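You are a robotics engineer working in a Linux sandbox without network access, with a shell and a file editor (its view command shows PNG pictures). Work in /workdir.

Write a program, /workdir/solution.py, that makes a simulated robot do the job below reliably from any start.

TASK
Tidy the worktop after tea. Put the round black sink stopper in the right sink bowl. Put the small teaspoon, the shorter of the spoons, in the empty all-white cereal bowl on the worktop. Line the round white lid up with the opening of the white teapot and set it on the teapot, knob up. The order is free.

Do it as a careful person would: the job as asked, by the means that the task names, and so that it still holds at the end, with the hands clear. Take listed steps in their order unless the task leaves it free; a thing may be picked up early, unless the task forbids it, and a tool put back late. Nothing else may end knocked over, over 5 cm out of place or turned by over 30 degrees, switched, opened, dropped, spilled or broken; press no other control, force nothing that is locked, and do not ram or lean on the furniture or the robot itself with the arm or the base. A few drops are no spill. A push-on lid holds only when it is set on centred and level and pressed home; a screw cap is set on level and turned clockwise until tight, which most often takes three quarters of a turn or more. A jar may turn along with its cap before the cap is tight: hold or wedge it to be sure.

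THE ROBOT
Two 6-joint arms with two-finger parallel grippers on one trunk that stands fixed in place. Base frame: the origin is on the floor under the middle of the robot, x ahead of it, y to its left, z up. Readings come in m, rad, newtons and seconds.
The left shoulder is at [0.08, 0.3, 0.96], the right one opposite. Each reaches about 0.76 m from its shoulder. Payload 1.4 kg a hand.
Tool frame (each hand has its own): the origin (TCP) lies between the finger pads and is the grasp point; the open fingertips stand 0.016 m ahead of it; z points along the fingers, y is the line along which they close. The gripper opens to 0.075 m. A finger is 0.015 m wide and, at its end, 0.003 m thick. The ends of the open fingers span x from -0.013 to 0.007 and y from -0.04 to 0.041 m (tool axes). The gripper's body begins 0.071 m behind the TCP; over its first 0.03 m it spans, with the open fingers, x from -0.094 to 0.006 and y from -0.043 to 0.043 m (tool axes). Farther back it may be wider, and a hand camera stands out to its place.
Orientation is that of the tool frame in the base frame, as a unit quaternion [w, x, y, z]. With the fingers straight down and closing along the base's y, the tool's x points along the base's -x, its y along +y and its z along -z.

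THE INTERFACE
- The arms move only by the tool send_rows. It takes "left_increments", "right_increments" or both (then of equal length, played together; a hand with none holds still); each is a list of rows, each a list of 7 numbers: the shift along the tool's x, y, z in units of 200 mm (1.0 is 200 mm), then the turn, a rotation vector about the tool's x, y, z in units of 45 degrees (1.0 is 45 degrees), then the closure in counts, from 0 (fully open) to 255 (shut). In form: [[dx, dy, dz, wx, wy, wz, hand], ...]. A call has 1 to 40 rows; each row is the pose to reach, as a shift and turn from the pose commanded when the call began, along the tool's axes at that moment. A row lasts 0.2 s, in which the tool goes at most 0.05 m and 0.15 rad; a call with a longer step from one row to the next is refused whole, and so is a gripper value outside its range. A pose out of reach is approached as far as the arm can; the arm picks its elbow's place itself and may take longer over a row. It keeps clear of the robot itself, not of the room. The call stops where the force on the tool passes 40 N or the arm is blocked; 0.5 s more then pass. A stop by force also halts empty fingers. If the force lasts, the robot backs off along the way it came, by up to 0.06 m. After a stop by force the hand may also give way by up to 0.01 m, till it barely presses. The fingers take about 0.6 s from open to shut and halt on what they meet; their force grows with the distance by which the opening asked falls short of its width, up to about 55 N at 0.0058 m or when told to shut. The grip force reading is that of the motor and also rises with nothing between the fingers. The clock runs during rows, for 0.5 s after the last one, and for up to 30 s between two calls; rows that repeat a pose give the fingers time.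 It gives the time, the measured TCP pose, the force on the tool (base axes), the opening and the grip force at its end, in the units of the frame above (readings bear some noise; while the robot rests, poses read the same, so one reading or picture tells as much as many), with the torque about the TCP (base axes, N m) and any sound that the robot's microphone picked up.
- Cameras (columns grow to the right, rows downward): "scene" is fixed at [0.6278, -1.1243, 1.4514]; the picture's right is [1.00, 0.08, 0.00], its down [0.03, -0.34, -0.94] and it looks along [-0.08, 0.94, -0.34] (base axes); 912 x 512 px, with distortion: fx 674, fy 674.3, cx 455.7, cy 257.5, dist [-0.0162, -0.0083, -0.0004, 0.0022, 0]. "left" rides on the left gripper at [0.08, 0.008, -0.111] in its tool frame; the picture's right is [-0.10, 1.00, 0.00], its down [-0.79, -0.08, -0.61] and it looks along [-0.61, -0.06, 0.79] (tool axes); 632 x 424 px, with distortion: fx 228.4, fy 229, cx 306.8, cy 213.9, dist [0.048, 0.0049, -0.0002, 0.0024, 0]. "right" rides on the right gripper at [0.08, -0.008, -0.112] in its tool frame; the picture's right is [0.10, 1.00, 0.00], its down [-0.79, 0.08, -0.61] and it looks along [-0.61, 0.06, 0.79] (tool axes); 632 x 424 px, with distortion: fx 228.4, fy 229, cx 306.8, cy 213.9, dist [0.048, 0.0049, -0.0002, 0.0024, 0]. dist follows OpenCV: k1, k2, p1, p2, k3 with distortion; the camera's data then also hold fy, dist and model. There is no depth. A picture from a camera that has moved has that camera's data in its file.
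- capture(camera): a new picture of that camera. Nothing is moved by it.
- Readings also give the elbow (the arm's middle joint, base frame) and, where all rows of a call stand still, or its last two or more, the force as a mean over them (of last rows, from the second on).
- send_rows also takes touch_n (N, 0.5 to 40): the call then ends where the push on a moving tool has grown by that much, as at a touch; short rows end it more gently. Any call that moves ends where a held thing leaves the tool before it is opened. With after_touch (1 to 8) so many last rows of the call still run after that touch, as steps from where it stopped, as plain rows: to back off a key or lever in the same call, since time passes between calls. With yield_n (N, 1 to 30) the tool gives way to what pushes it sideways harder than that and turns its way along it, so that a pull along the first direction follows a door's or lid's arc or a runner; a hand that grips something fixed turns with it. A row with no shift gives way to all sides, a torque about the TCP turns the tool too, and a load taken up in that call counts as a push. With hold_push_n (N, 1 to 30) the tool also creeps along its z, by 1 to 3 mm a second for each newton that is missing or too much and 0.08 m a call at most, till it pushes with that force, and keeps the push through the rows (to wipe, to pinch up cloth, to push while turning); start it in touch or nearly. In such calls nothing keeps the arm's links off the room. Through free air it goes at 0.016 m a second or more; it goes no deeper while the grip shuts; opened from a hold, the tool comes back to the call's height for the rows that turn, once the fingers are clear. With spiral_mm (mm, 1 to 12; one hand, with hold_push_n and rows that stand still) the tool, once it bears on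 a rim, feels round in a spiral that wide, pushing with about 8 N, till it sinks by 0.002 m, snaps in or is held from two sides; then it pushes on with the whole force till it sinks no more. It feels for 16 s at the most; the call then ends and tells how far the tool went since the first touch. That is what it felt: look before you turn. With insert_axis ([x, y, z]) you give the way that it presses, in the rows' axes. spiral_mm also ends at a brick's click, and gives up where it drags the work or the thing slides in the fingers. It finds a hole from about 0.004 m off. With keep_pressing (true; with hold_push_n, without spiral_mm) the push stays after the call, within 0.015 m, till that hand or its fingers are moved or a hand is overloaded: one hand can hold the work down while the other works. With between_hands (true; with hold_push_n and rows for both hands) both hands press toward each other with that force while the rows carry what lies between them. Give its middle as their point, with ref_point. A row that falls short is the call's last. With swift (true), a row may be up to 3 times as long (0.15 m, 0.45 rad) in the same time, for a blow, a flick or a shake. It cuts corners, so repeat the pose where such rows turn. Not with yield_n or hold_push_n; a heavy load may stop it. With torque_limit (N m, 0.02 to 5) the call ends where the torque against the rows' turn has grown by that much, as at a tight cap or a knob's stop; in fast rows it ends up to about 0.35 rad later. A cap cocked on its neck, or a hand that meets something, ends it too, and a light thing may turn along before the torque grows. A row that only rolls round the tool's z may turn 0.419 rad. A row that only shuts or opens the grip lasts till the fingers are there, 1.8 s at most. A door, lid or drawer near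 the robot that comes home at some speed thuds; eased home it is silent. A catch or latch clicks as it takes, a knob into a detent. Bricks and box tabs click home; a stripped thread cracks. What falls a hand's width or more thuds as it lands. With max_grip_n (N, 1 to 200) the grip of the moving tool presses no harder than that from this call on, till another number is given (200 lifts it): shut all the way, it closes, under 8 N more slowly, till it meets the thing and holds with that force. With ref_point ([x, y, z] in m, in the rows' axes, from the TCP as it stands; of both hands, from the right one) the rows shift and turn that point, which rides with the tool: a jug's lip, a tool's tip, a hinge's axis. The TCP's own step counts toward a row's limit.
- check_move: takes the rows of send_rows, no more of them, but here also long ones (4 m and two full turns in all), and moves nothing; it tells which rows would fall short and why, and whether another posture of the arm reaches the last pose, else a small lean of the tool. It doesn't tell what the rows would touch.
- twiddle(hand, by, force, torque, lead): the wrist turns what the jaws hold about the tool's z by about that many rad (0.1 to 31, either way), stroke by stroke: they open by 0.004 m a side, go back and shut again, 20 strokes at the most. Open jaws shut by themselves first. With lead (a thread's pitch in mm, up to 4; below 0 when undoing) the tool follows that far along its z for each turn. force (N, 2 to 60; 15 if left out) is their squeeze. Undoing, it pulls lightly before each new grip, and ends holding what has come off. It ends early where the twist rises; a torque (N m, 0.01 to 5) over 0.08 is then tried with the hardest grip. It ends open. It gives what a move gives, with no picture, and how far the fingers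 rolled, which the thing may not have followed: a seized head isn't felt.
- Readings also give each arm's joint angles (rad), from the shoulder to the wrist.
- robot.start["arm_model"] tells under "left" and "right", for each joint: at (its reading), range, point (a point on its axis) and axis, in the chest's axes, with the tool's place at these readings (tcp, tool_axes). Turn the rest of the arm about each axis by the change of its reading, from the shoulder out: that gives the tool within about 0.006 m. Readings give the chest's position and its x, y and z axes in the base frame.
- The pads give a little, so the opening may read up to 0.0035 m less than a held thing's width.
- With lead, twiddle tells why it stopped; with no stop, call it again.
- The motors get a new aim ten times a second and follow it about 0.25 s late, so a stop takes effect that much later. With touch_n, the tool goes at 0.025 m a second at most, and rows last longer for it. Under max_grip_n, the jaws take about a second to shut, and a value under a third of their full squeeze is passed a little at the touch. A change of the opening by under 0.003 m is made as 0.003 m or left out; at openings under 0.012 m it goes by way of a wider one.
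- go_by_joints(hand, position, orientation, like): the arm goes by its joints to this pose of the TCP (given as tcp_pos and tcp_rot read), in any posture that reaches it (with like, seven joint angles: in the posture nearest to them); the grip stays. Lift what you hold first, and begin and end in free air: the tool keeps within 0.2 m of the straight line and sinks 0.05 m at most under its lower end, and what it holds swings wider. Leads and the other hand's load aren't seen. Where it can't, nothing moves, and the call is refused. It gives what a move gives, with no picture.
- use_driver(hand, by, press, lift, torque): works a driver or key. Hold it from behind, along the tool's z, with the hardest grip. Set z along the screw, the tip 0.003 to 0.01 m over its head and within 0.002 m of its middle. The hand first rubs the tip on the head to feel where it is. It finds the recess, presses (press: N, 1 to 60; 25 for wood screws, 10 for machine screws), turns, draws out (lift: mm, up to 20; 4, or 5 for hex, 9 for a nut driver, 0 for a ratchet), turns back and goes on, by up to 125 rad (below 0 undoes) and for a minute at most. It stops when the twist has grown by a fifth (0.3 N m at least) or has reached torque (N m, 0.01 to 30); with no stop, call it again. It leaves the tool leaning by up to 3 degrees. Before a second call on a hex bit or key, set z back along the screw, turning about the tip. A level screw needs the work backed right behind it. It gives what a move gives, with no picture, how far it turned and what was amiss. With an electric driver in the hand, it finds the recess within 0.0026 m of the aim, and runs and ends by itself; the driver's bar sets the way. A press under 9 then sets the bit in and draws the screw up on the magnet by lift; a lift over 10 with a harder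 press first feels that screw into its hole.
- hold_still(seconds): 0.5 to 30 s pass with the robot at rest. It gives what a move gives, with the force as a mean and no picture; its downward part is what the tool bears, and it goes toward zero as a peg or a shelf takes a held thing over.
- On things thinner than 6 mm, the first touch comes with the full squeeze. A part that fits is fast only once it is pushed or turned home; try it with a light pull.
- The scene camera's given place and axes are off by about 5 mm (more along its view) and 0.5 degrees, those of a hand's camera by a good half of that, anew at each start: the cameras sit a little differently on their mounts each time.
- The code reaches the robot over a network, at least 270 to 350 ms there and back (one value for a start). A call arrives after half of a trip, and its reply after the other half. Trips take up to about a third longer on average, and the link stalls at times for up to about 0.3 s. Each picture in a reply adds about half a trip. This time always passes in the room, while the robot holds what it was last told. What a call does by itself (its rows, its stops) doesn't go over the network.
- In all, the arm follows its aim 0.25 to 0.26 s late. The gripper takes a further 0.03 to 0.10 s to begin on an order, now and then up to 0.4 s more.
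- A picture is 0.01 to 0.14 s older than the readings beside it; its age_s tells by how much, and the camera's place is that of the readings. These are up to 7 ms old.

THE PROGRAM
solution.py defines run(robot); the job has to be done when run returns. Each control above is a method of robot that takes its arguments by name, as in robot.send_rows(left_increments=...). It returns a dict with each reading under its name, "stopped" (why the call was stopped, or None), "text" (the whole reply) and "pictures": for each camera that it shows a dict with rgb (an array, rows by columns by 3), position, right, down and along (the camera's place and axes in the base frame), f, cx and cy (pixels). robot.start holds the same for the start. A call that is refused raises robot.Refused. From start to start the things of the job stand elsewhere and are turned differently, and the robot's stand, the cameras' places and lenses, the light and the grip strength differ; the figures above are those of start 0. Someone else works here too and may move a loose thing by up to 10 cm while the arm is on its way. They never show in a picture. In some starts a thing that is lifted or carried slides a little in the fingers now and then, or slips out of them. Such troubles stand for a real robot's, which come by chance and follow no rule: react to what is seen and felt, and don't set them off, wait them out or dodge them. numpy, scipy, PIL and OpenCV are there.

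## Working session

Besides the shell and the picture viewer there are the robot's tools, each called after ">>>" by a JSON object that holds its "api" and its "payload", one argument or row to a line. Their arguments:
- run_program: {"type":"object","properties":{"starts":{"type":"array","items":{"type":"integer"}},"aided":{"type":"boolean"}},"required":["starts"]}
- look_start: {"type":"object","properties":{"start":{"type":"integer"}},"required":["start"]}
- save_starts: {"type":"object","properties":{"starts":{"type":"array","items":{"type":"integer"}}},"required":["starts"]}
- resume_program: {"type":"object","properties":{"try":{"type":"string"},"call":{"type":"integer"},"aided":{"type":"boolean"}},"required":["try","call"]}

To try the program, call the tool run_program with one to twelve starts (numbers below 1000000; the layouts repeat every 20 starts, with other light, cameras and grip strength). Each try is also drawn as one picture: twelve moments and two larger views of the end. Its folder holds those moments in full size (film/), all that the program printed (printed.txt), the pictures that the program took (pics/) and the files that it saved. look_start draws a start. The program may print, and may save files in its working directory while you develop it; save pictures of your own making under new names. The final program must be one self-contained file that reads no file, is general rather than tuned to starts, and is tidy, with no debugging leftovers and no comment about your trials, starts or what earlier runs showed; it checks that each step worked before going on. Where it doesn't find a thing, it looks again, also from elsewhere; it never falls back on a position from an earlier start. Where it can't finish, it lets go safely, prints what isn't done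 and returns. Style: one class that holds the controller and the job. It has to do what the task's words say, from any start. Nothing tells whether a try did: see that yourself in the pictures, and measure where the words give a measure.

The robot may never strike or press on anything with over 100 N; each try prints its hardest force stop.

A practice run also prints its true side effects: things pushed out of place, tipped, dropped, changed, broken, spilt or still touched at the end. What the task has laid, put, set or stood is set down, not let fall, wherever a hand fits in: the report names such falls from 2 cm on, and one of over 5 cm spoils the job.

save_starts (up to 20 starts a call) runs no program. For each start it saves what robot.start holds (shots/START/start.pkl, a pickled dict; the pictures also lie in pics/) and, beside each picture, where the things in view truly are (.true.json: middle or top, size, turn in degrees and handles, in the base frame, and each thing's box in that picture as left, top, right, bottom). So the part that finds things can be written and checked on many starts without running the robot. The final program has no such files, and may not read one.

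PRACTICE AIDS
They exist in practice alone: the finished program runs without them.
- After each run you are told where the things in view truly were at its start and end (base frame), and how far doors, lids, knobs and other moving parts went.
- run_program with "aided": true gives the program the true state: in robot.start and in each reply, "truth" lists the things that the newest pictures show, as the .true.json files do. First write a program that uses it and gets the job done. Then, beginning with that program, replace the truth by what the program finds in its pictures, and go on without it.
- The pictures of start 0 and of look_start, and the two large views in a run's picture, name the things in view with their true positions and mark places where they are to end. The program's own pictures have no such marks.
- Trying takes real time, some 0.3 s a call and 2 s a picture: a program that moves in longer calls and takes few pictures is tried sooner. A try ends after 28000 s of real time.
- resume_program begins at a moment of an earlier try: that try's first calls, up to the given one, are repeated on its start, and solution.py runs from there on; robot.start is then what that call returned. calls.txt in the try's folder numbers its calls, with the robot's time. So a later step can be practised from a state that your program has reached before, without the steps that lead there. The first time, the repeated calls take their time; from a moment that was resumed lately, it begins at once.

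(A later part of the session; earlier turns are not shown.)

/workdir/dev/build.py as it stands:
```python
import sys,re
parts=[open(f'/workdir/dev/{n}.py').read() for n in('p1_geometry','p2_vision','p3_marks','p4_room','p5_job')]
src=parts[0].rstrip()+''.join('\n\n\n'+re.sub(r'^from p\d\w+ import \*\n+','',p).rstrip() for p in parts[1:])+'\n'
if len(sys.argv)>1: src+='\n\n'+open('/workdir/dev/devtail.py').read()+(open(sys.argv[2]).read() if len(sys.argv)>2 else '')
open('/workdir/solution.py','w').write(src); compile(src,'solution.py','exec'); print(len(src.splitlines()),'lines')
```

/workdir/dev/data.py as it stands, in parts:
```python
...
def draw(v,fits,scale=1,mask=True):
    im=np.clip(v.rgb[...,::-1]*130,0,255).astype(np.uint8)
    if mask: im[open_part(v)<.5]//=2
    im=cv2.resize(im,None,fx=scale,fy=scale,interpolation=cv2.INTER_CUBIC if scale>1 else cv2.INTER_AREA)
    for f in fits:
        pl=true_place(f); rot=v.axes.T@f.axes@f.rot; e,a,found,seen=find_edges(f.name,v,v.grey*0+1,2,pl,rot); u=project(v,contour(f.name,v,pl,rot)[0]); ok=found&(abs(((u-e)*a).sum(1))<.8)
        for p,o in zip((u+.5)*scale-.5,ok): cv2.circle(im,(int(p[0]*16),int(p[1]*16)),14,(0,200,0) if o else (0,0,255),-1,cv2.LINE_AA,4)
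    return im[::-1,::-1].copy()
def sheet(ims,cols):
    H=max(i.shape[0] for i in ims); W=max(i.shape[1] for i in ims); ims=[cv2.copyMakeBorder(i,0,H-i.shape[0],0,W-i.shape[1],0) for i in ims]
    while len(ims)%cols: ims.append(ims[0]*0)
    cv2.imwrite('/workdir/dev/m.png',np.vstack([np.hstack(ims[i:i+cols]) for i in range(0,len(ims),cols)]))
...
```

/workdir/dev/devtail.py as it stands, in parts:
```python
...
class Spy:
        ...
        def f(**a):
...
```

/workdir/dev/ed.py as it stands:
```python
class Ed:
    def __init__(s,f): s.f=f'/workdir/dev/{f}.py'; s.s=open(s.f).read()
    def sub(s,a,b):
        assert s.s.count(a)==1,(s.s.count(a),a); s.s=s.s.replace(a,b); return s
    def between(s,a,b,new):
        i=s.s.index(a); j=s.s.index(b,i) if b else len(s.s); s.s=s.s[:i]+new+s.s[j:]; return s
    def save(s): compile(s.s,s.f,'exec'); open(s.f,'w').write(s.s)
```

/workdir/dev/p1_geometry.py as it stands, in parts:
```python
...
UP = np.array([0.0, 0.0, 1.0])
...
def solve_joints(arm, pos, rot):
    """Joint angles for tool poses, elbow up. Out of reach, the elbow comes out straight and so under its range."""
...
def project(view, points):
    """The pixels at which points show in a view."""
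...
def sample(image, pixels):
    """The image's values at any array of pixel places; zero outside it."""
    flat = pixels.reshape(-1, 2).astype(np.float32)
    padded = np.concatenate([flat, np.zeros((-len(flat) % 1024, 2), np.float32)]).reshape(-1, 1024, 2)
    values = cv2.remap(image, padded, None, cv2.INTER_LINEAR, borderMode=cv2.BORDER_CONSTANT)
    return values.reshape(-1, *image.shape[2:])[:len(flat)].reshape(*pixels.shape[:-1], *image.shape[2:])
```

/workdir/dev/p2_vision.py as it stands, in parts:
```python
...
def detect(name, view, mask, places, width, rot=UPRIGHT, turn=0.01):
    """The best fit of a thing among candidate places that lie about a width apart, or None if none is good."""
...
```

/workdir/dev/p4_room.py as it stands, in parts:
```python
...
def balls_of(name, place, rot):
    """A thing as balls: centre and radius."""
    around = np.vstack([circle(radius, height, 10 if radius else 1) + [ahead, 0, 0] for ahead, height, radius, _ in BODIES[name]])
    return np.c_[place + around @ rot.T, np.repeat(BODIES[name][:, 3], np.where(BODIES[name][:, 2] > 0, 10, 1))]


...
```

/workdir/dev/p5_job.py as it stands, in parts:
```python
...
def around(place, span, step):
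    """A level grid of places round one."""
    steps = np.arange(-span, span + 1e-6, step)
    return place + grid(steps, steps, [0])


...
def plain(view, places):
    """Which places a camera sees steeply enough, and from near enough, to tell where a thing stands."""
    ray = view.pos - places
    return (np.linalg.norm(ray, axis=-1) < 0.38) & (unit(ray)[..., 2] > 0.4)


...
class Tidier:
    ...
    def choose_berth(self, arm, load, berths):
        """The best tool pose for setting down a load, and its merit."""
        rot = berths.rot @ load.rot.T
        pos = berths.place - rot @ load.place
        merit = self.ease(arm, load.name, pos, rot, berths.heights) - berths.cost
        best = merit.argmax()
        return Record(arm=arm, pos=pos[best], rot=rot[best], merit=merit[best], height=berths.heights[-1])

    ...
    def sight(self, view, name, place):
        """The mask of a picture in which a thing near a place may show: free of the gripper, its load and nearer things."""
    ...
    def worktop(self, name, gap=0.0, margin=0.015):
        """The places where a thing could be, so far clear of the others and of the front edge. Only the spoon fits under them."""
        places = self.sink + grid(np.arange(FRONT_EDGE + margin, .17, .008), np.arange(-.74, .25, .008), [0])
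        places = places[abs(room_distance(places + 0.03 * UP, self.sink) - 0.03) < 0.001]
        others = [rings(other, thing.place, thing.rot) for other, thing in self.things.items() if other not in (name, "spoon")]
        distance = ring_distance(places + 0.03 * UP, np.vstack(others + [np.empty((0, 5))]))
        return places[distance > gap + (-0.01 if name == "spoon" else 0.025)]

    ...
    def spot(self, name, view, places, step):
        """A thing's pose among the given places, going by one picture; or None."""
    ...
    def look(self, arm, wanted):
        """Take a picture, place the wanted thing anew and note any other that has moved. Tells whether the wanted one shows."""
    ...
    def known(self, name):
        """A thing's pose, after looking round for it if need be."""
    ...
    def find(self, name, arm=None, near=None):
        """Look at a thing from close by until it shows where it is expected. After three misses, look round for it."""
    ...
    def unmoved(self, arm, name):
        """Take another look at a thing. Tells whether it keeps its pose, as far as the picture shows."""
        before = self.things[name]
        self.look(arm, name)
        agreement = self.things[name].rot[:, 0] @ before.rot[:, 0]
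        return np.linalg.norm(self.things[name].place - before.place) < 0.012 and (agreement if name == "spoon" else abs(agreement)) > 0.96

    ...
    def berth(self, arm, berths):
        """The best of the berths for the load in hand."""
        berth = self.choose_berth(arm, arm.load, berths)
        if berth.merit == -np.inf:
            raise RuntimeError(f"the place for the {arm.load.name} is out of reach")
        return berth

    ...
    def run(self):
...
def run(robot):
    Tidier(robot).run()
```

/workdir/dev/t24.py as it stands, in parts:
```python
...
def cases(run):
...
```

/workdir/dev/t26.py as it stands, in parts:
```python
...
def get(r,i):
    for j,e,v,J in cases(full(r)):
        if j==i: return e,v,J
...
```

>>> {"api": "run_program", "payload": {
  "starts": [4033,4008],
  "aided": true
}}

```text
start 4033: the program ran to its end; ended at 957 s after 446 calls; force stops 0; side effects: teapot was pushed out of place; picture: runs/031_start4033/film.png
truly, at the start (base frame, m): sink stopper middle [0.423, 0.233, 0.918], turned -65.0 degrees; teaspoon middle [0.457, -0.192, 0.917], turned 5.0 degrees; cereal bowl middle [0.658, -0.172, 0.944], turned 177.0 degrees; teapot lid middle [0.421, 0.069, 0.93], turned 87.0 degrees; teapot middle [0.696, -0.01, 0.969], turned 0.0 degrees; dishwasher program dial middle [0.39, -0.221, 0.777], turned to 0.0 degrees (shut 0.0, open 240.0); dishwasher power button middle [0.399, -0.163, 0.771], slid to -0.0 (shut 0.0, open 0.002); dishwasher start button middle [0.399, -0.499, 0.771], slid to -0.0 (shut 0.0, open 0.002); dirty mug middle [0.53, -0.518, 0.957], turned -90.0 degrees; right sink cupboard door middle [0.411, 0.219, 0.495], turned to 0.0 degrees (shut 0.0, open 100.0);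 dirty mug middle [0.51, -0.668, 0.957], turned -90.0 degrees; dirty fork middle [0.672, -0.49, 0.921], turned -86.0 degrees; dishwasher door middle [0.436, -0.261, 0.467], turned to -0.0 degrees (shut 0.0, open 88.0)
truly, at the end (base frame, m): sink stopper middle [0.423, 0.233, 0.918], turned -65.0 degrees; teaspoon middle [0.717, -0.157, 0.957], turned -158.0 degrees; cereal bowl middle [0.69, -0.161, 0.944], turned -177.0 degrees; teapot lid middle [0.751, -0.007, 1.039], turned 56.0 degrees; teapot middle [0.749, -0.009, 0.969], turned -5.0 degrees; dirty mug middle [0.53, -0.518, 0.957], turned -90.0 degrees; dishwasher start button middle [0.399, -0.499, 0.771], slid to -0.0 (shut 0.0, open 0.002); dishwasher program dial middle [0.39, -0.221, 0.777], turned to 0.0 degrees (shut 0.0, open 240.0); dishwasher power button middle [0.399, -0.163, 0.771], slid to -0.0 (shut 0.0, open 0.002); dirty mug middle [0.51, -0.668, 0.957], turned -90.0 degrees
truly, parts that move: dishwasher program dial turns from 0 (shut) to 240 (open) degrees: 0 at the start, 0 to 0 on the way, 0 at the end; dishwasher power button slides from 0 (shut) to 2 (open) mm: -0 at the start, -0 to -0 on the way, -0 at the end; dishwasher start button slides from 0 (shut) to 2 (open) mm: -0 at the start, -0 to -0 on the way, -0 at the end; right sink cupboard door turns from 0 (shut) to 100 (open) degrees: 0 at the start, 0 to 0 on the way, 0 at the end; dishwasher door turns from 0 (shut) to 88 (open) degrees: -0 at the start, -0 to -0 on the way, -0 at the end; tap spout turns from -50 (shut) to 50 (open) degrees: 50 at the start, 50 to 50 on the way, 50 at the end; disposer button slides from 0 (shut) to 6 (open) mm: -0 at the start, -0 to -0 on the way, -0 at the end; soap pump collar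 turns from 0 (shut) to 70 (open) degrees: 0 at the start, 0 to 0 on the way, 0 at the end
Trouble: the place for the spoon is out of reach.
Trouble: the spoon does not show in the bowl.
Trouble: the place for the spoon is out of reach.
Trouble: the spoon does not show in the bowl.
Trouble: the spoon is out of reach.
Trouble: the place for the spoon is out of reach.
Trouble: the spoon does not show in the bowl.
Done.

start 4008: the program ran to its end; ended at 417 s after 194 calls; force stops 0; side effects: none; picture: runs/031_start4008/film.png
truly, at the start (base frame, m): sink stopper middle [0.431, 0.184, 0.918], turned 134.0 degrees; right sink bowl top [0.675, 0.277, 0.686], turned -90.0 degrees; teaspoon middle [0.515, -0.164, 0.917], turned -92.0 degrees; cereal bowl middle [0.66, -0.201, 0.944], turned 94.0 degrees; teapot lid middle [0.457, -0.025, 0.93], turned 9.0 degrees; teapot middle [0.696, -0.01, 0.969], turned 0.0 degrees; dishwasher program dial middle [0.39, -0.221, 0.777], turned to 0.0 degrees (shut 0.0, open 240.0); dishwasher power button middle [0.399, -0.163, 0.771], slid to -0.0 (shut 0.0, open 0.002); dishwasher start button middle [0.399, -0.499, 0.771], slid to -0.0 (shut 0.0, open 0.002); dirty mug middle [0.53, -0.518, 0.957], turned -90.0 degrees; right sink cupboard door middle [0.411, 0.219, 0.495], turned to 0.0 degrees (shut 0.0, open 100.0); dirty mug middle [0.51, -0.668, 0.957], turned -90.0 degrees; dirty fork middle [0.672, -0.49, 0.921], turned -86.0 degrees; dishwasher door middle [0.436, -0.261, 0.467], turned to -0.0 degrees (shut 0.0, open 88.0)
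truly, at the end (base frame, m): sink stopper middle [0.431, 0.184, 0.918], turned 134.0 degrees; right sink bowl top [0.675, 0.277, 0.686], turned -90.0 degrees; teaspoon middle [0.728, -0.183, 0.957], turned -154.0 degrees; cereal bowl middle [0.701, -0.197, 0.944], turned 101.0 degrees; teapot lid middle [0.735, -0.005, 1.039], turned 45.0 degrees; teapot middle [0.733, -0.004, 0.969], turned -1.0 degrees; dirty mug middle [0.53, -0.518, 0.957], turned -90.0 degrees; dishwasher start button middle [0.399, -0.499, 0.771], slid to -0.0 (shut 0.0, open 0.002); dishwasher program dial middle [0.39, -0.221, 0.777], turned to 0.0 degrees (shut 0.0, open 240.0); dishwasher power button middle [0.399, -0.163, 0.771], slid to -0.0 (shut 0.0, open 0.002); dirty mug middle [0.51, -0.668, 0.957], turned -90.0 degrees
truly, parts that move: dishwasher program dial turns from 0 (shut) to 240 (open) degrees: 0 at the start, 0 to 0 on the way, 0 at the end; dishwasher power button slides from 0 (shut) to 2 (open) mm: -0 at the start, -0 to -0 on the way, -0 at the end; dishwasher start button slides from 0 (shut) to 2 (open) mm: -0 at the start, -0 to -0 on the way, -0 at the end; right sink cupboard door turns from 0 (shut) to 100 (open) degrees: 0 at the start, 0 to 0 on the way, 0 at the end; dishwasher door turns from 0 (shut) to 88 (open) degrees: -0 at the start, -0 to -0 on the way, -0 at the end; tap spout turns from -50 (shut) to 50 (open) degrees: 50 at the start, 50 to 50 on the way, 50 at the end; disposer button slides from 0 (shut) to 6 (open) mm: -0 at the start, -0 to -0 on the way, -0 at the end; soap pump collar turns from 0 (shut) to 70 (open) degrees: 0 at the start, 0 to 0 on the way, 0 at the end
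Trouble: the lid has turned in the fingers.
Trouble: the lid is not on the teapot yet.
Done.
```

```bash
cd /workdir; cat runs/031_start4033/trace.txt | cut -c1-150 | sed -n '12,150p' | grep -v "lid in hand"
```

```text
[68] dragged [-10.0,6.9,3.0] F [-12   0  -1] 0.0046
   [69] TRUTH cereal bowl [0.658, -0.172, 0.944] -> [0.714, -0.162, 0.946] 179.0 4
[72] pushed out [ 0.78  -0.007  0.91 ] [ 0.731 -0.174  0.912]
[75] look #12 r spoon e[6,2,0] yaw0 q0.58 d0.19
[77] look #13 r bowl e[7,3,2] q0.99 d0.30
[77] drag bowl r h52 t61 m1.8 [ 0.719 -0.158] -> [ 0.689 -0.158]
[92] lower 12 [0.3,-0.2,-2.3] push [ 2  0 -3] F [-6 -2 -1]
[93] grip 0.0041
[94] dragged [7.3,-1.8,-1.5] F [7 0 0] 0.0038
   [95] TRUTH cereal bowl [0.712, -0.161, 0.944] -> [0.691, -0.161, 0.945] -177.0 1
[100] look #15 r bowl e[9,1,3] q0.87 d0.29
[100] drag spoon r h5 t25 m1.4 [ 0.463 -0.19 ] -> [ 0.463 -0.186]
[109] lower 7 [-1.3,-0.6,0.6] push [ 1  0 -5] F [0 0 2]
[110] grip 0.0051
[113] dragged [-1.0,-1.1,0.6] F [-3 -2 -2] 0.0051
   [114] TRUTH teaspoon [0.457, -0.192, 0.917] -> [0.458, -0.192, 0.921] -52.0 5
   [120] TRUTH teaspoon [0.458, -0.192, 0.921] -> [0.458, -0.191, 0.917] -52.0 3
[120] look #17 r spoon e[6,4,0] yaw-1 q0.59 d0.20
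[123] look #18 r spoon e[7,1,0] yaw-1 q0.64 d0.17
[136] lower 13 [0.0,0.5,1.5] push [ -2   0 -11] F [3 0 4]
[137] grip 0.0019
[141] look #19 r bowl e[9,3,2] q0.88 d0.26
[144] look #20 r bowl e[45,-10,-5] q0.75 d0.18
[144] FAIL Trouble: the place for the spoon is out of reach.
[157] lower 10 [0.0,0.0,6.2] push [ -2   0 -13] F [ 4 -1  7]
[161] FAIL Trouble: the spoon does not show in the bowl.
   [163] TRUTH teaspoon [0.716, -0.152, 1.04] -> [0.475, -0.187, 0.917] -64.0 13
[163] look #21 r spoon e[6,6,0] yaw1 q0.58 d0.19
[165] look #22 r bowl e[8,3,2] q1.00 d0.27
[167] look #23 r bowl e[7,3,2] q0.92 d0.28
[169] look #24 r spoon e[9,1,0] yaw0 q0.48 d0.19
[172] look #25 r spoon e[5,1,0] yaw3 q0.54 d0.17
[184] lower 12 [0.3,0.5,1.6] push [ -5  -3 -12] F [2 0 5]
[185] grip 0.0019
[189] look #26 r bowl e[8,2,3] q0.88 d0.29
[191] look #27 r bowl e[44,-11,-5] q0.75 d0.19
[191] FAIL Trouble: the place for the spoon is out of reach.
[205] lower 11 [0.0,0.8,6.7] push [ -1  -1 -16] F [0 0 6]
[209] FAIL Trouble: the spoon does not show in the bowl.
   [211] TRUTH teaspoon [0.714, -0.153, 1.039] -> [0.488, -0.185, 0.917] -75.0 18
[211] look #28 r spoon e[6,5,0] yaw-2 q0.69 d0.20
[211] FAIL Trouble: the spoon is out of reach.
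[213] look #29 r spoon e[6,5,0] yaw-2 q0.65 d0.20
[215] look #30 r bowl e[8,3,2] q0.94 d0.27
[217] look #31 r bowl e[8,3,2] q0.90 d0.28
[219] look #32 r spoon e[7,-1,0] yaw-2 q0.67 d0.20
[222] look #33 r spoon e[7,1,0] yaw-0 q0.63 d0.17
[234] lower 12 [-0.2,0.8,1.8] push [ 2 -1 -7] F [-5  0  1]
[235] grip 0.0019
[239] look #34 r bowl e[8,2,3] q0.88 d0.25
[242] look #35 r bowl e[45,-10,-4] q0.74 d0.18
[242] FAIL Trouble: the place for the spoon is out of reach.
[254] lower 9 [0.2,-0.0,7.0] push [ -1   0 -14] F [-3  0  4]
[258] FAIL Trouble: the spoon does not show in the bowl.
   [260] TRUTH teaspoon [0.717, -0.152, 1.041] -> [0.504, -0.183, 0.917] -75.0 5
[260] look #36 r spoon e[4,9,0] yaw-2 q0.52 d0.22
[263] look #37 r spoon e[5,0,0] yaw2 q0.63 d0.15
[276] lower 13 [-0.6,0.2,3.1] push [  3  -1 -11] F [-1  0  4]
[277] grip 0.0019
[281] look #38 r bowl e[8,2,2] q0.88 d0.26
[283] look #39 r bowl e[8,2,3] q0.84 d0.24
[286] look #40 r bowl e[9,0,3] q0.84 d0.16
[298] lower 11 [-0.7,0.2,-2.6] push [ 1  0 -7] F [-1  0  2]
   [303] TRUTH teaspoon [0.702, -0.156, 1.03] -> [0.717, -0.157, 0.957] -158.0 34
[303] look #41 r bowl e[9,1,3] q0.86 d0.29
      filled True s0.85
[307] look #42 l lid e[5,2,0] q0.88 d0.22
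[334] locate teapot e[6,4,1] yaw-2
[336] look #51 l teapot e[6,3,1] yaw-2 q0.70 d0.38
[336] drag teapot l h-9 t67 m1.1 [0.772 0.006] -> [0.712 0.006]
[349] lower 10 [-0.6,0.2,-0.6] push [-1  0  9] F [ 6 -2  0]
[350] grip 0.0286
[352] dragged [6.8,5.6,-5.3] F [ 9 -4  0] 0.0273
   [353] TRUTH teapot [0.761, 0.002, 0.969] -> [0.712, -0.001, 0.969] -5.0 0
[385] locate teapot e[5,3,1] yaw2
[387] look #61 l teapot e[5,2,0] yaw2 q0.65 d0.35
[390] look #62 l lid e[7,1,2] q0.83 d0.21
[401] lower 9 [-0.5,0.5,-0.3] push [-1  1 -4] F [ 0 -1  2]
[402] grip 0.0189
      rim q0.74 [4.3,6.0,2.7] tilt0.8
[415] lower 7 [0.7,0.4,11.3] push [-1  0 -1] F [ 4 -1  1]
   [420] TRUTH teapot lid [0.714, -0.002, 1.069] -> [0.718, -0.001, 1.039] 55.0 0
      seam q0.93 [1.9,1.3,0.2] tilt0.6
[420] drag teapot l h-3 t67 m1.6 [0.725 0.007] -> [0.772 0.006]
[433] lower 11 [0.3,0.9,-1.1] push [ 0 -1 -7] F [-3  3  1]
[434] grip 0.0289
[436] dragged [-9.2,-3.8,-3.1] F [-10   4  -2] 0.0278
   [437] TRUTH teapot lid [0.718, -0.001, 1.039] -> [0.751, -0.007, 1.039] 56.0 0
   [437] TRUTH teapot [0.712, -0.001, 0.969] -> [0.749, -0.009, 0.969] -5.0 0
[443] look #67 l teapot e[12,7,6] yaw2 q0.52 d0.30
[446] end 957.3 cpu 59 pics 68
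```

```bash
cd /workdir/dev; cat vw.py; cat t26.py; cat p2_vision.py
```

```text
# python vw.py cols scale run:idx[:name[:w:h]] ...   draws the program's estimate (or refit) of name
from data import *
from p5_job import *
import functools
@functools.cache
def LL(run): return pickle.load(open(f'/workdir/runs/{run}/log.pkl','rb'))
def ent(run,i):
    e,v,T=entry(run,i,LL(run)); return e,v,T
def full(r): a,b=r.split('.'); return f'{int(a):03d}_start{b}'
def raw(e,sc): return cv2.resize(e['pic']['rgb'][...,::-1],None,fx=sc,fy=sc,interpolation=cv2.INTER_CUBIC if sc>1 else cv2.INTER_AREA)[::-1,::-1].copy()
if __name__=='__main__':
    cols,sc=int(sys.argv[1]),float(sys.argv[2]); ims=[]
    for a in sys.argv[3:]:
        a=a.split(':'); e,v,T=ent(full(a[0]),int(a[1])); im=raw(e,sc)
        if len(a)>2:
            n=a[2]; w,h=(int(a[3]),int(a[4])) if len(a)>3 else (200,160)
            if n=='tcp': p=v.tcp
            elif n in e['things']:
                p=e['things'][n].place
                if n in PROFILES:
                    f=detect(n,v,open_part(v),around(p,.02,.005),.005)
                    if f: im=draw(v,[f],sc,False); print(a,f'q{f.quality:.2f} seen{f.seen:.2f}',f.place-p,f.rot[:,2])
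                    p=p+UP*PROFILES[n][:,1].mean()
            else: p=np.array(T[n]['centre'])
            im=crop(im,v,p,w,h,sc)
        cv2.putText(im,':'.join(a[:2]),(4,14),0,.45,(0,0,255),1); ims.append(im)
    sheet(ims,cols)
from t24 import *
import p2_vision
def get(r,i):
    for j,e,v,J in cases(full(r)):
        if j==i: return e,v,J
if __name__=='__main__':
    ims=[]
    for a in sys.argv[1:]:
        r,i,n=a.split(':'); e,v,J=get(r,int(i)); th=J.things[n]; m=J.sight(v,n,th.place); P=around(th.place,.02,.005)
        sc=contrast(n,v,m,.005,P)[0].mean(-1); print(a,'coarse',sc.max().round(2),P[sc.argmax()]-th.place)
        f=refine(n,v,m,P[sc.argmax()],UPRIGHT,np.clip(1.2*.005*v.fx/np.linalg.norm(th.place-v.pos),3,10)); print('  ',f'q{f.quality:.2f} seen{f.seen:.2f}',f.place-th.place,f.rot[:,2])
        im=draw(v,[f],2,False); w=np.clip(v.white*100,0,255).astype(np.uint8)*(.5+.5*m); w=cv2.resize(np.dstack([w.astype(np.uint8)]*3),None,fx=2,fy=2)[::-1,::-1].copy()
        ims+=[crop(x,v,th.place+.04*UP,240,200,2) for x in(im,w)]
    sheet(ims,4)
from p1_geometry import *

# Fitting outlines to pictures, and calibrating on them

# The worktop's cut-out round the right sink bowl, from its middle.
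CUT_OUT = np.pad([[-.186, .2], [-.186, .12], [-.186, .04], [-.1854, -.03], [-.1835, -.072], [-.177, -.112], [-.164, -.1395],
                  [-.144, -.1625], [-.12, -.1755], [-.075, -.183], [.005, -.185], [.075, -.179], [.1145, -.172], [.144, -.158],
                  [.168, -.133], [.182, -.102], [.189, -.062], [.19, .023]], ((0, 0), (0, 1)))
# Round edges: radius and height of a ring, how far the edge lies outside that ring, on which side it is darker,
# and from which angle to which it shows, counted from the camera's side. They are the stopper's dish, the teapot's
# mouth from above and its rim from the side, the lid from below, and the seam under the domed lid on the teapot.
ARCS = {"dish": np.array([[.0213, .0123, 0, -1, -3.05, 3.05], [.0379, .016, 0, 1, -3.05, 3.05]]),
        "mouth": np.array([[.0416, .1162, -.0027, -1, -3.05, 3.05]]),
        "rim": np.array([[.0411, .1162, -.0027, -1, -1.5, 1.5], [.0403, .1162, .0027, 1, 1.2, 5.08]]),
        "underside": np.array([[.0351, .0015, -.0014, -1, -1.5, 1.5], [.0351, .0015, .0014, -1, 1.2, 5.08],
                               [.0412, .0076, .0015, -1, .6, 1.8], [.0412, .0076, .0015, -1, -1.8, -.6]]),
        "seam": np.array([[.0412, .0108, .0015, 1, -1.6, 1.6]])}
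DARK = ("stopper", "sink", "worktop", "fingers", "underside", "dish")
UPRIGHT = np.eye(3)


def place_camera(view):
    """Work out where the camera truly stood from the motors' angles and the arm's calibration."""
    arm = view.arm
    view.tcp, view.tool = tool_pose(arm, view.motors + arm.offsets)
    view.pos = view.tcp + view.tool @ (view.seat + arm.mount[:3])
    view.axes = view.facing @ cv2.Rodrigues(arm.mount[3:])[0] @ view.tool.T


def both_fingers(points, opening):
    one = points + [0, opening / 2, 0]
    return [one, one * [1, -1, 1]]


def make_view(arm, picture, pose, opening):
    """A hand camera's picture with its place on the tool, as a grey image and as one that sets white off from beige."""
    pos, rot = pose
    rgb = cv2.GaussianBlur(picture["rgb"].astype(np.float32), (0, 0), 0.7)
    balanced = rgb / np.median(rgb[:len(rgb) // 2], axis=(0, 1))
    view = Record(arm=arm, motors=solve_joints(arm, pos, rot), opening=opening, rgb=balanced,
                  white=2 * balanced[..., 2] + 0.5 * balanced[..., 1] - 1.5 * balanced[..., 0], grey=balanced.mean(-1),
                  seat=(picture["position"] - pos) @ rot, dist=picture["dist"],
                  facing=np.array([picture["right"], picture["down"], picture["along"]]) @ rot,
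                  fx=picture["f"], fy=picture["fy"], cx=picture["cx"], cy=picture["cy"])
    place_camera(view)
    return view


def open_part(view, bodies=()):
    """A mask of what the gripper and the given bodies leave in sight."""
    mask = np.pad(np.ones(np.subtract(view.grey.shape, 6), np.float32), 3)
    gripper = both_fingers(np.vstack([FINGER_OUTLINE, FINGER_ROOT]), view.opening) + [PALM]
    for points in [view.tcp + part @ view.tool.T for part in gripper] + list(bodies):
        hull = cv2.convexHull(np.rint(project(view, points)).astype(np.int32))
        cv2.fillConvexPoly(mask, hull, 0)
        cv2.polylines(mask, [hull], True, 0, 6)
    return mask


def along(corners, per_side):
    """Points along a polygonal line, and its direction at each."""
    steps = (np.arange((len(corners) - 1) * per_side) + 0.5) / per_side
    side = steps.astype(int)
    way = corners[side + 1] - corners[side]
    return corners[side] + (steps - side)[:, None] * way, unit(way)


def circle(radius, height, count=24):
    return radius * level((np.arange(count) + 0.5) * 2 * np.pi / count) + height * UP


def solid(name, place):
    """Points on the surface of a turned thing that stands at a place."""
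    return np.vstack([circle(radius, height) for radius, height in PROFILES[name]]) + place


def silhouette(profile, eye, count):
    """Outline points and outward normals of a convex turned shape, seen from one or many places in its own frame."""
    radius, height = profile.T
    sight = unit(UP * height.mean() - eye)
    across = unit(np.cross(sight, UP + [1e-6, 0, 0]))
    steep = np.abs(sight[..., 2:])
    flat = np.minimum(1, steep + np.ptp(height) / (2 * radius.max()) * np.sqrt(1 - steep ** 2) + 0.03)
    angle = (np.arange(count)[:, None] + 0.5) * 2 * np.pi / count
    normal = out = unit(across * flat * np.cos(angle) + np.cross(across, sight) * np.sin(angle))
    for _ in range(3):
        spoke = normal * [1, 1, 0]
        best = (np.linalg.norm(spoke, axis=-1, keepdims=True) * radius + normal[..., 2:] * height).argmax(-1)[..., None]
        points = unit(spoke) * radius[best] + UP * height[best]
        normal = out - sight * (((points - eye) * out).sum(-1) / ((points - eye) * sight).sum(-1))[..., None]
    return points, unit(normal)


def arcs(table, eye, count):
    """Outline points of rounded rims, seen from one or many places in their own frame, and the way to the darker side."""
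    pieces = [np.linspace(row, row[[0, 1, 2, 3, 5, 4]], int(count * (row[5] - row[4]) / 8)) for row in table]
    radius, height, tube, side, angle, _ = np.vstack(pieces).T[..., None]
    spoke = level(np.arctan2(eye[..., 1], eye[..., 0]) + angle[:, 0])
    core = radius * spoke + height * UP
    outward = unit(np.cross(np.cross(UP, spoke), eye - core))
    outward *= np.sign(eye[..., 2:] - height)
    return core + tube * outward, side * outward


def contour(name, view, place, rot=UPRIGHT, count=72):
    """Points on the edges that a thing shows to the camera, with the way to each edge's darker side."""
    place = place[..., None, :]
    eye = (view.pos - place) @ rot
    if name == "fingers":
        (points, ways), (others, other_ways) = (along(side, 4) for side in both_fingers(FINGER_OUTLINE, view.opening))
        points = np.vstack([points, others])
        darker = unit(np.cross(points - eye, np.vstack([ways, -other_ways])))
    elif name in ("sink", "worktop"):
        lines = [along(CUT_OUT, count // 16), along(np.array([[FRONT_EDGE, -.72, 0], [FRONT_EDGE, .2, 0]]), count)]
        points, ways = lines[0] if name == "sink" else np.concatenate(lines, 1)
        darker = unit(np.cross(eye - points, ways))
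    elif name in ARCS:
        points, darker = arcs(ARCS[name], eye, count)
        if name == "seam":
            dome = np.array(silhouette(PROFILES["lid"], eye, count))[..., :count // 2, :]
            points, darker = np.concatenate([(points, darker), dome], -2)
    else:
        points, darker = silhouette(PROFILES[name], eye, count)
        darker = -darker if name in DARK else darker
        if name == "teapot" and view.pos[2] > TOP + 0.22:
            points, darker = np.concatenate([(points, darker), arcs(ARCS["mouth"], eye, count)], -2)
    back = np.swapaxes(rot, -1, -2)
    return place + points @ back, darker @ back


def brightness(name, view):
    return view.grey if name in DARK else view.white


def contrast(name, view, mask, width, place, rot=UPRIGHT):
    """How well the contour parts bright from dark, -1 to 1 at each point that is in sight; and which those are."""
    points, darker = contour(name, view, place, rot, 32)
    pixels = project(view, np.stack([points - width * darker, points + width * darker]))
    bright, dark = sample(brightness(name, view), pixels)
    seen = sample(mask, pixels).min(0) > 0.99
    return seen * np.tanh((bright - dark) / (0.06 * (abs(bright) + abs(dark)) + 0.02)), seen


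def find_edges(name, view, mask, reach, place, rot):
    """The nearest clear edge across each contour point: its pixel, the way across it, whether found, whether in sight."""
    points, darker = contour(name, view, place, rot)
    pixels = project(view, points)
    tangent = unit(project(view, points + 1e-3 * unit(np.cross(darker, points - view.pos))) - pixels)
    across = tangent[:, ::-1] * [1, -1]
    across *= np.sign(((project(view, points + 1e-3 * darker) - pixels) * across).sum(-1))[:, None]
    steps = np.arange(-reach - 1, reach + 1.01, 0.25)
    line = pixels[:, None] + steps[:, None] * across[:, None]
    values = np.mean([sample(brightness(name, view), line + shift * tangent[:, None]) for shift in (-1, 0, 1)], 0)
    drop = (values[:, :-8] - values[:, 8:]) / (abs(values[:, :-8]) + abs(values[:, 8:]) + 0.2).mean(1, keepdims=True)
    best = (drop / (1 + (steps[4:-4] / (1.5 * reach)) ** 2)).argmax(1)
    rows = np.arange(len(best))
    near = np.clip(best[:, None] + np.arange(-3, 4), 0, drop.shape[1] - 1)
    best = near[rows, drop[rows[:, None], near].argmax(1)]
    seen = (sample(mask, line) > 0.99).all(1)
    found = seen & (drop[rows, best] > 0.01) & (best > 0) & (best < drop.shape[1] - 1)
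    return line[rows, best + 4], across, found, seen


def refine(name, view, mask, place, rot=UPRIGHT, reach=6, shift=0.03, turn=0.01):
    """Fit a thing's contour to the picture's edges, letting it shift and turn by about so much."""
    prior = np.diag(np.repeat([shift, turn], 3) ** -2.0)
    change, blur = np.zeros(6), max(1, 0.0013 * view.fx / np.linalg.norm(place - view.pos)) if name in PROFILES else 1
    for reach in np.geomspace(reach, 2 * blur, 4):
        turned = Rotation.from_rotvec(change[3:]).as_matrix() @ rot
        edges, across, found, seen = find_edges(name, view, mask, reach, place + change[:3], turned)
        weights = found / 0.5 ** 2
        for _ in range(4):
            trials = change + 2e-4 * np.eye(7, 6, -1)
            points = contour(name, view, place + trials[:, :3], Rotation.from_rotvec(trials[:, 3:]).as_matrix() @ rot)[0]
            misses = ((project(view, points) - edges) * across).sum(-1)
            slope = (misses[1:] - misses[0]) / 2e-4
            sureness = (slope * weights) @ slope.T
            step = -np.linalg.solve(sureness + prior, (slope * weights) @ misses[0] + prior @ change)
            change, miss = change + step, misses[0] + step @ slope
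            weights = found / 0.5 ** 2 / (1 + (miss / (0.25 * reach)) ** 2)
    place, rot = place + change[:3], Rotation.from_rotvec(change[3:]).as_matrix() @ rot
    parted, tested = contrast(name, view, mask, 0.004 if name in PROFILES or name in ("sink", "worktop") else 0.001, place, rot)
    quality = (found & (abs(miss) < 0.8 * blur)).sum() / max(seen.sum(), 1) * parted.sum() / max(tested.sum(), 1)
    return Record(name=name, view=view, eye=view.pos, axes=view.axes, place=place, rot=rot, sureness=sureness,
                  seen=seen.mean(), quality=quality, worth=quality * np.sqrt(seen.mean()))


def detect(name, view, mask, places, width, rot=UPRIGHT, turn=0.01):
    """The best fit of a thing among candidate places that lie about a width apart, or None if none is good."""
    if name in PROFILES:
        pixels = project(view, places + rot @ UP * PROFILES[name][:, 1].mean())
        places = places[((pixels > 0) & (pixels < mask.shape[::-1])).all(1)]
    if not len(places):
        return None
    scores = np.concatenate([contrast(name, view, mask, width, part, rot)[0].mean(-1)
                             for part in np.array_split(places, len(places) // 3000 + 1)])
    fits = []
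    while len(fits) < 3 and scores.max() > 0.1:
        place = places[scores.argmax()]
        scores[np.linalg.norm(places - place, axis=1) < 3 * width] = -1
        for size in width * np.array([0.7, 0.5, 0.35, 0.35]) if name in PROFILES else []:
            trials = place + size * grid(*[[0, -1, 1]] * 3)
            place = trials[contrast(name, view, mask, size, trials, rot)[0].mean(-1).argmax()]
        reach = np.clip(1.2 * width * view.fx / np.linalg.norm(place - view.pos), 3, 10)
        fits.append(refine(name, view, mask, place, rot, reach, turn=turn))
    good = [fit for fit in fits if fit.seen > (0.2 if name == "worktop" else 0.4) and fit.quality > 0.38
            and np.linalg.norm(places - fit.place, axis=1).min() < 0.012 + 2 * width]
    return max(good, key=lambda fit: fit.worth, default=None)


def true_place(fit):
    """Where a fit lies under the present calibration."""
    return fit.view.pos + (fit.place - fit.eye) @ fit.axes.T @ fit.view.axes


def calibrate(arms, sightings):
    """Find the joint offsets and camera mounts with which all sightings of a thing meet, upright on the worktop."""
    keys = list(dict.fromkeys(fit.key for fit in sightings))
    views = list({id(fit.view): fit.view for fit in sightings}.values())
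    which = [keys.index(fit.key) for fit in sightings]
    eye, axes, place, rot, sureness = (np.array([vars(fit)[field] for fit in sightings])
                                       for field in ("eye", "axes", "place", "rot", "sureness"))
    spread = 2 * np.linalg.inv(sureness + 4 * np.eye(6)) + np.diag([0, 0, 0, 1, 1, 1]) * 0.006 ** 2
    ray = place - eye
    spread[:, :3, :3] += (0.012 ** 2 * ray[:, :, None] * ray[:, None]
                          + (0.0007 + 0.002 * np.linalg.norm(ray, axis=1))[:, None, None] ** 2 * np.eye(3))
    weights = np.linalg.inv(np.linalg.cholesky(spread))
    doubt = np.r_[np.radians([1.5, 1.5, 2, 2.5, 2.5, 3]), [0.0015] * 3, np.radians([0.4] * 3)]
    usual = np.array([np.r_[np.zeros(6), arm.finger_shift, np.zeros(3)] for arm in arms])

    def landmarks(values):
        return np.c_[values[24:].reshape(-1, 2) / 100, np.full(len(keys), TOP)]

    def misses(values, softness):
        for arm, own in zip(arms, usual + values[:24].reshape(2, 12) * doubt):
            arm.offsets, arm.mount = own[:6], own[6:]
        for view in views:
            place_camera(view)
        back = axes.transpose(0, 2, 1) @ [fit.view.axes for fit in sightings]
        rays = landmarks(values)[which] - [fit.view.pos for fit in sightings]
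        skew = back @ rot.transpose(0, 2, 1)
        errors = np.c_[(back @ rays[..., None])[..., 0] - ray, (skew - skew.transpose(0, 2, 1))[:, [2, 0, 1], [1, 2, 0]] / 2]
        errors = (weights @ errors[..., None])[..., 0]
        size = (errors ** 2).sum(1, keepdims=True) / softness ** 2 + 1e-9
        return np.r_[values[:24], (errors * np.sqrt(np.log1p(size) / size)).ravel()]

    spots = np.array([np.median([true_place(fit) for fit in sightings if fit.key == key], 0) for key in keys])
    values = np.r_[(([np.r_[arm.offsets, arm.mount] for arm in arms] - usual) / doubt).ravel(), 100 * spots[:, :2].ravel()]
    for softness in (8, 2.5):
        values = least_squares(misses, values, method="lm", xtol=1e-4, ftol=1e-4, args=(softness,)).x
    misses(values, softness)
    return dict(zip(keys, landmarks(values)))


def find_mount(arm, views):
    """How far the camera sits from its given place, going by where it sees its own fingers."""
    shifts = grid(*[np.arange(-0.009, 0.0091, 0.001)] * 3)
    whole = np.ones_like(views[0].grey)
    scores = sum(contrast("fingers", view, whole, 0.001, view.tcp + shifts @ view.tool.T, view.tool)[0].sum(-1) for view in views)
    fits = [refine("fingers", view, whole, view.tcp + view.tool @ shifts[scores.argmax()], view.tool, 2.5, 0.003, 1e-5) for view in views]
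    weights = [fit.rot.T @ fit.sureness[:3, :3] @ fit.rot * fit.quality ** 4 + np.eye(3) for fit in fits]
    arm.finger_shift = np.linalg.solve(sum(weights), sum(w @ ((fit.view.tcp - fit.place) @ fit.rot) for w, fit in zip(weights, fits)))
    arm.mount = np.r_[arm.finger_shift, np.zeros(3)]
```

```bash
cd /workdir/dev; sed -n 1,30p t24.py; cat > t67.py <<'E'
from t26 import *
e,v,J=get('31.4033',20); n='bowl'; th=J.things[n]; m=J.sight(v,n,th.place)
f0=detect(n,v,m,around(th.place,.02,.005),.005); P=J.worktop(n); P=P[plain(v,P)&(np.linalg.norm(P-th.place,axis=1)<.14)]; f1=detect(n,v,J.sight(v,n,P.mean(0)),P,.007)
ims=[]
for f in(f0,f1):
    if f: print(f'q{f.quality:.2f} seen{f.seen:.2f}',f.place-th.place,f.rot[:,2]); ims.append(draw(v,[f],1.3,False))
    else: print(None)
w=np.clip(v.white*100,0,255).astype(np.uint8)*(.5+.5*m); ims.append(cv2.resize(np.dstack([w.astype(np.uint8)]*3),None,fx=1.3,fy=1.3)[::-1,::-1].copy())
sheet(ims,2)
E
python t67.py
```

```text
# local + global detection of every standing thing in every logged picture
from vw import *
import t14
from multiprocessing import Pool
def cases(run):
    L=LL(run); base=L[8]['things']; T0={}
    for e in L[:8]:
        for t in e['truth'] or []:
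            for k,n in NM.items():
                if t['name']==n and k!='sink': T0[k]=tplace(t)
    now=dict(T0)
    for i in range(8,len(L)):
        e,v,T=ent(run,i)
        for k,t in T.items():
            if k!='sink': now[k]=tplace(t)
        things={k:Record(place=base[k].place+now[k]-T0[k],rot=base[k].rot) for k in base if k in T0 and abs(now[k][2]-TOP)<.002 and not(e['load'] and e['load'].name==k)}
        J=Tidier(t14.Fake()); J.sink=e['sink']; J.things=things
        yield i,e,v,J
def work(run):
    out=[]
    for i,e,v,J in cases(run):
        for n,th in J.things.items():
            if n=='spoon': vis=sample(J.sight(v,n,th.place),project(v,balls_of(n,th.place,th.rot)[:,:3])).mean()
            else: vis=sample(J.sight(v,n,th.place),project(v,solid(n,th.place))).mean()
            d=np.linalg.norm(th.place-v.pos); t0=time.time()
            a=J.spot(n,v,J.sight(v,n,th.place),around(th.place,.02,.005),.005) if vis>.3 else None
            b=J.spot(n,v,J.sight(v,n,None),J.worktop(n),.007)
            f=lambda r:(r.quality,np.linalg.norm(r.place-th.place),np.linalg.norm(r.place-v.pos)) if r else (0,np.nan,np.nan)
            out.append((run,i,n,d,vis,*f(a),*f(b),time.time()-t0))
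    return out
q0.43 seen0.57 [ 0.016  0.013 -0.002] [-0.045  0.032  0.998]
q0.75 seen0.50 [ 0.04  -0.013 -0.006] [-0.016 -0.04   0.999]
```

View /workdir/dev/m.png

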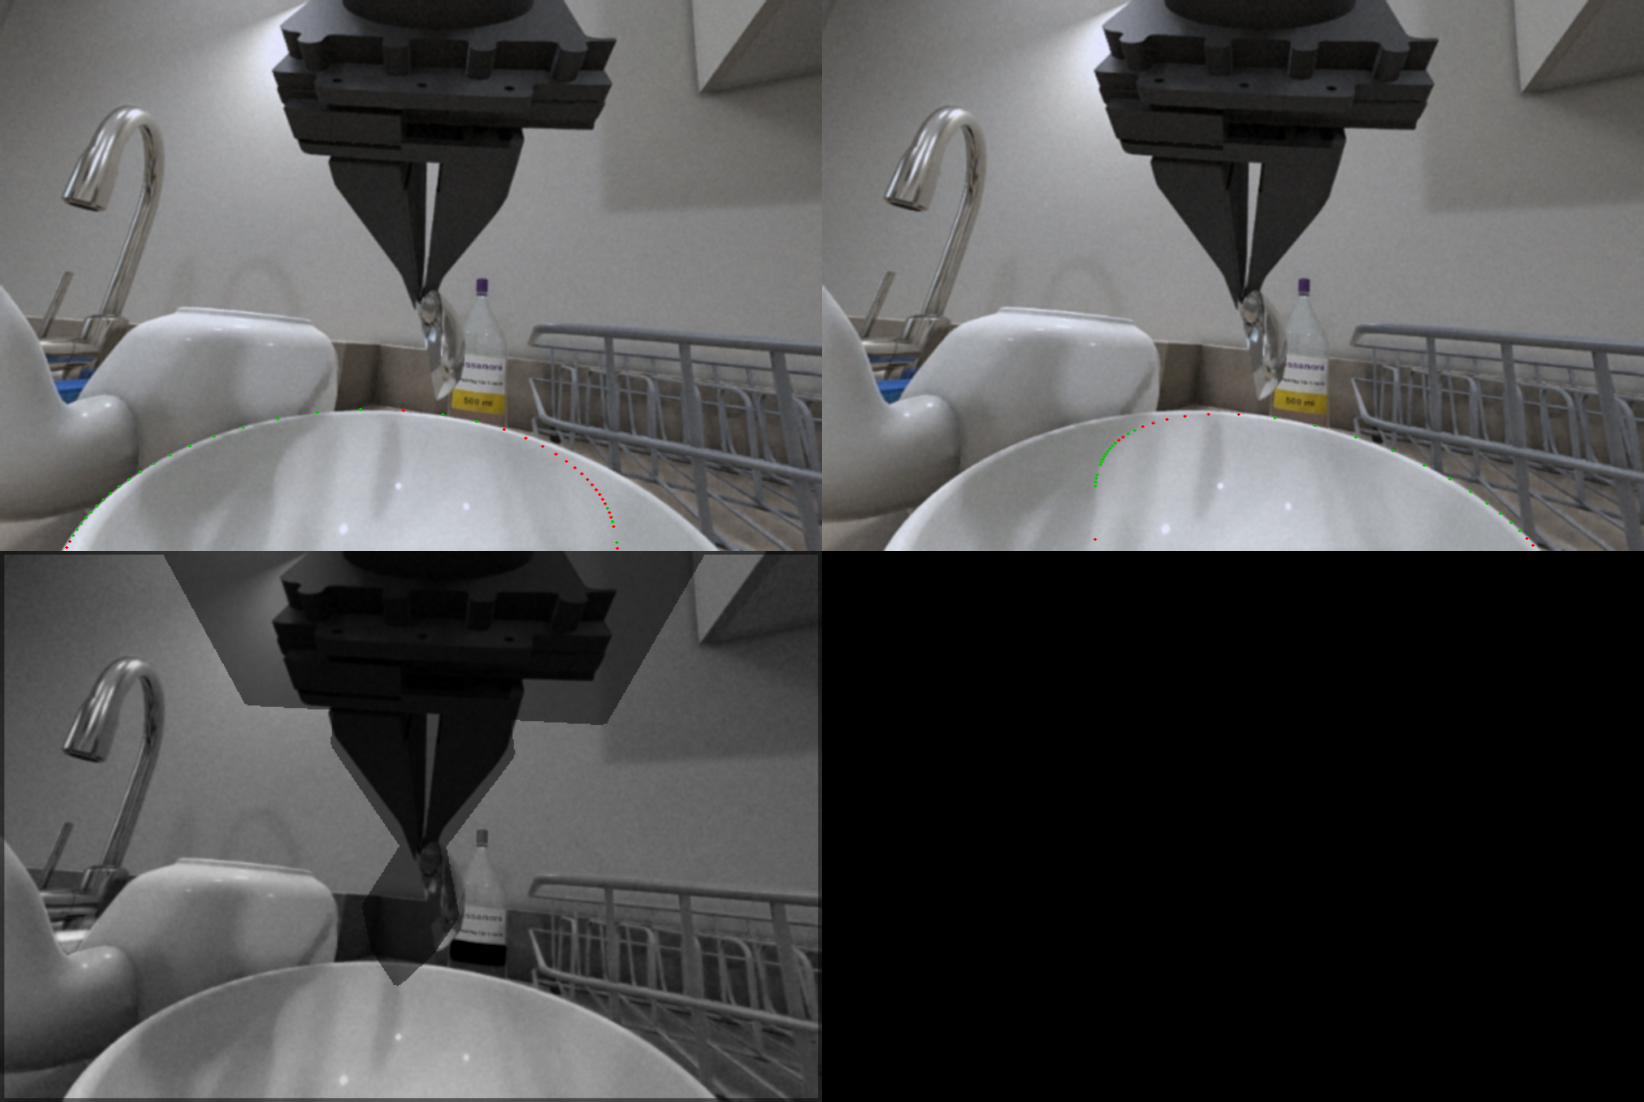

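```bash
cd /workdir/dev; cat > t68.py <<'E'
from t26 import *
import glob,os
def work(run):
    out=[]; L=LL(run)
    for i,e,v,J in cases(run):
        if 'unmoved' not in e['tag']: continue
        n='bowl' if e['load'] else ('spoon' if 'bring_spoon' in e['tag'] else 'stopper')
        if n not in J.things: continue
        if e['load']: v.arm.load=e['load']
        th=J.things[n]; vis=sample(J.sight(v,n,th.place),project(v,balls_of(n,th.place,th.rot)[:,:3])).mean()
        a=J.spot(n,v,around(th.place,.02,.005),.005); P=J.worktop(n); P=P[plain(v,P)&(np.linalg.norm(P-th.place,axis=1)<.14)]; b=J.spot(n,v,P,.007) if len(P) else None
        f=lambda r:f'q{r.quality:.2f} e{np.linalg.norm(r.place-th.place)*1e3:.0f}' if r else '-'
        out.append((n,vis,f'{run[:3]}.{run[9:]}:{i} {f(a)} | {f(b)}',a,b,th))
        out[-1]=out[-1][:3]+([(r.quality,np.linalg.norm(r.place-th.place)) if r else None for r in(a,b)],)
    return out
if __name__=='__main__':
    runs=[os.path.basename(os.path.dirname(p)) for p in sorted(glob.glob('../runs/0[23]*/log.pkl'))]
    R=sum(Pool(2).map(work,runs,1),[]); pickle.dump(R,open('t68.pkl','wb'))
    for n in('bowl','spoon','stopper'):
        r=sorted([x for x in R if x[0]==n],key=lambda x:x[1]); print(n,len(r),'vis',np.percentile([x[1] for x in r],[0,10,25,50,75,100]).round(2),'local found',sum(x[3][0] is not None for x in r))
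        for x in r:
            if any(y and y[1]>.012 for y in x[3]) or (n=='bowl' and x[1]<.6): print(f'   vis{x[1]:.2f}',x[2])
E
time python t68.py
```

```text
bowl 42 vis [0.2  0.26 0.29 0.35 0.49 0.97] local found 36
   vis0.20 031.4033:35 - | q0.74 e42
   vis0.21 029.4000:17 - | -
   vis0.21 031.4033:20 - | q0.75 e42
   vis0.24 031.4033:27 - | q0.75 e40
   vis0.26 025.351:17 q0.80 e4 | q0.79 e1
   vis0.27 020.3:14 q0.93 e2 | -
   vis0.27 030.4037:19 q0.65 e31 | -
   vis0.27 030.4022:16 q1.00 e4 | -
   vis0.27 024.204:14 - | -
   vis0.28 020.0:14 q1.00 e3 | q1.00 e3
   vis0.28 023.19:16 q0.75 e5 | q0.75 e5
   vis0.30 020.10:14 q0.97 e6 | q0.97 e6
   vis0.30 025.330:28 q0.86 e5 | -
   vis0.31 020.8:14 q0.74 e3 | q0.74 e3
   vis0.31 023.17:14 q1.00 e1 | q1.00 e1
   vis0.31 024.267:14 q0.94 e3 | q0.94 e3
   vis0.32 023.12:14 q0.91 e2 | -
   vis0.32 024.288:14 q0.81 e4 | -
   vis0.32 031.4008:17 q0.80 e4 | q0.80 e4
   vis0.34 020.9:25 - | -
   vis0.34 024.183:26 q0.88 e2 | q0.88 e2
   vis0.35 023.18:14 q1.00 e4 | q1.00 e4
   vis0.35 024.309:15 q0.99 e5 | q0.99 e5
   vis0.36 030.4024:15 q0.93 e4 | q0.92 e4
   vis0.38 024.162:14 q0.99 e3 | q0.99 e3
   vis0.38 025.435:19 q0.99 e4 | q0.99 e4
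   vis0.38 031.4033:40 q0.84 e6 | q0.84 e6
   vis0.41 023.15:14 q0.95 e2 | -
   vis0.41 030.4028:17 q0.95 e4 | q0.95 e4
   vis0.42 024.120:14 q0.98 e3 | q0.98 e3
   vis0.45 029.4019:16 q0.82 e8 | q0.82 e8
   vis0.50 024.246:14 q0.99 e7 | q0.99 e7
   vis0.51 029.4006:19 q0.96 e7 | q0.96 e7
   vis0.52 020.11:15 q1.00 e3 | q1.00 e3
spoon 49 vis [0.71 1.   1.   1.   1.   1.  ] local found 39
   vis0.71 023.19:12 q0.42 e13 | q0.42 e13
   vis0.71 030.4022:12 q0.38 e16 | q0.38 e16
   vis1.00 024.141:12 - | q0.55 e23
   vis1.00 025.435:16 q0.52 e5 | q0.48 e13
   vis1.00 031.4008:13 q0.38 e16 | q0.38 e16
stopper 32 vis [0.33 0.78 0.95 0.95 1.   1.  ] local found 26
   vis0.33 025.330:10 - | q0.83 e89
   vis0.62 025.435:12 - | q0.71 e81
   vis0.77 025.351:10 - | q0.75 e42
   vis0.95 025.435:10 - | q0.74 e68
   vis1.00 025.393:10 - | q0.76 e56
   vis1.00 025.414:10 - | q0.70 e40
real	0m21.151s
user	0m33.863s
sys	0m3.811s
```

```bash
cd /workdir/dev; cat > e2.py <<'E'
from ed import Ed
e=Ed('p5_job')
e.between('''    def unmoved(self''','''    # Handling''','''    def unmoved(self, arm, name):
        """Take a last look at a thing, unless that has misled before. Tells whether it keeps its pose, as far as can be seen."""
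        def alike(one, other):
            agreement = one.rot[:, 0] @ other.rot[:, 0]
            return np.linalg.norm(one.place - other.place) < 0.012 and (agreement if name == "spoon" else abs(agreement)) > 0.96

        before = self.things[name]
        if name in self.doubted and alike(self.doubted.pop(name), before):
            return True
        self.look(arm, name)
        if not alike(self.things[name], before):
            self.doubted[name] = before
        return name not in self.doubted

''')
e.sub("self.things, self.released, self.homes = {}, {}, {}","self.things, self.released, self.homes, self.doubted = {}, {}, {}, {}")
e.sub('''        berth = self.berth(arm, berths_of(self.known(name).place))
        self.find(name, arm, solve_joints(arm, berth.pos + (berth.height + 0.03) * UP, berth.rot))
''','''        berth = self.choose_berth(arm, arm.load, berths_of(self.known(name).place))
        self.find(name, arm, solve_joints(arm, berth.pos + (berth.height + 0.03) * UP, berth.rot) if berth.merit > -np.inf else None)
''')
e.save()
E
python e2.py; awk 'length>139' p[1-5]_*.py; python build.py dev
```

```text
1601 lines
```

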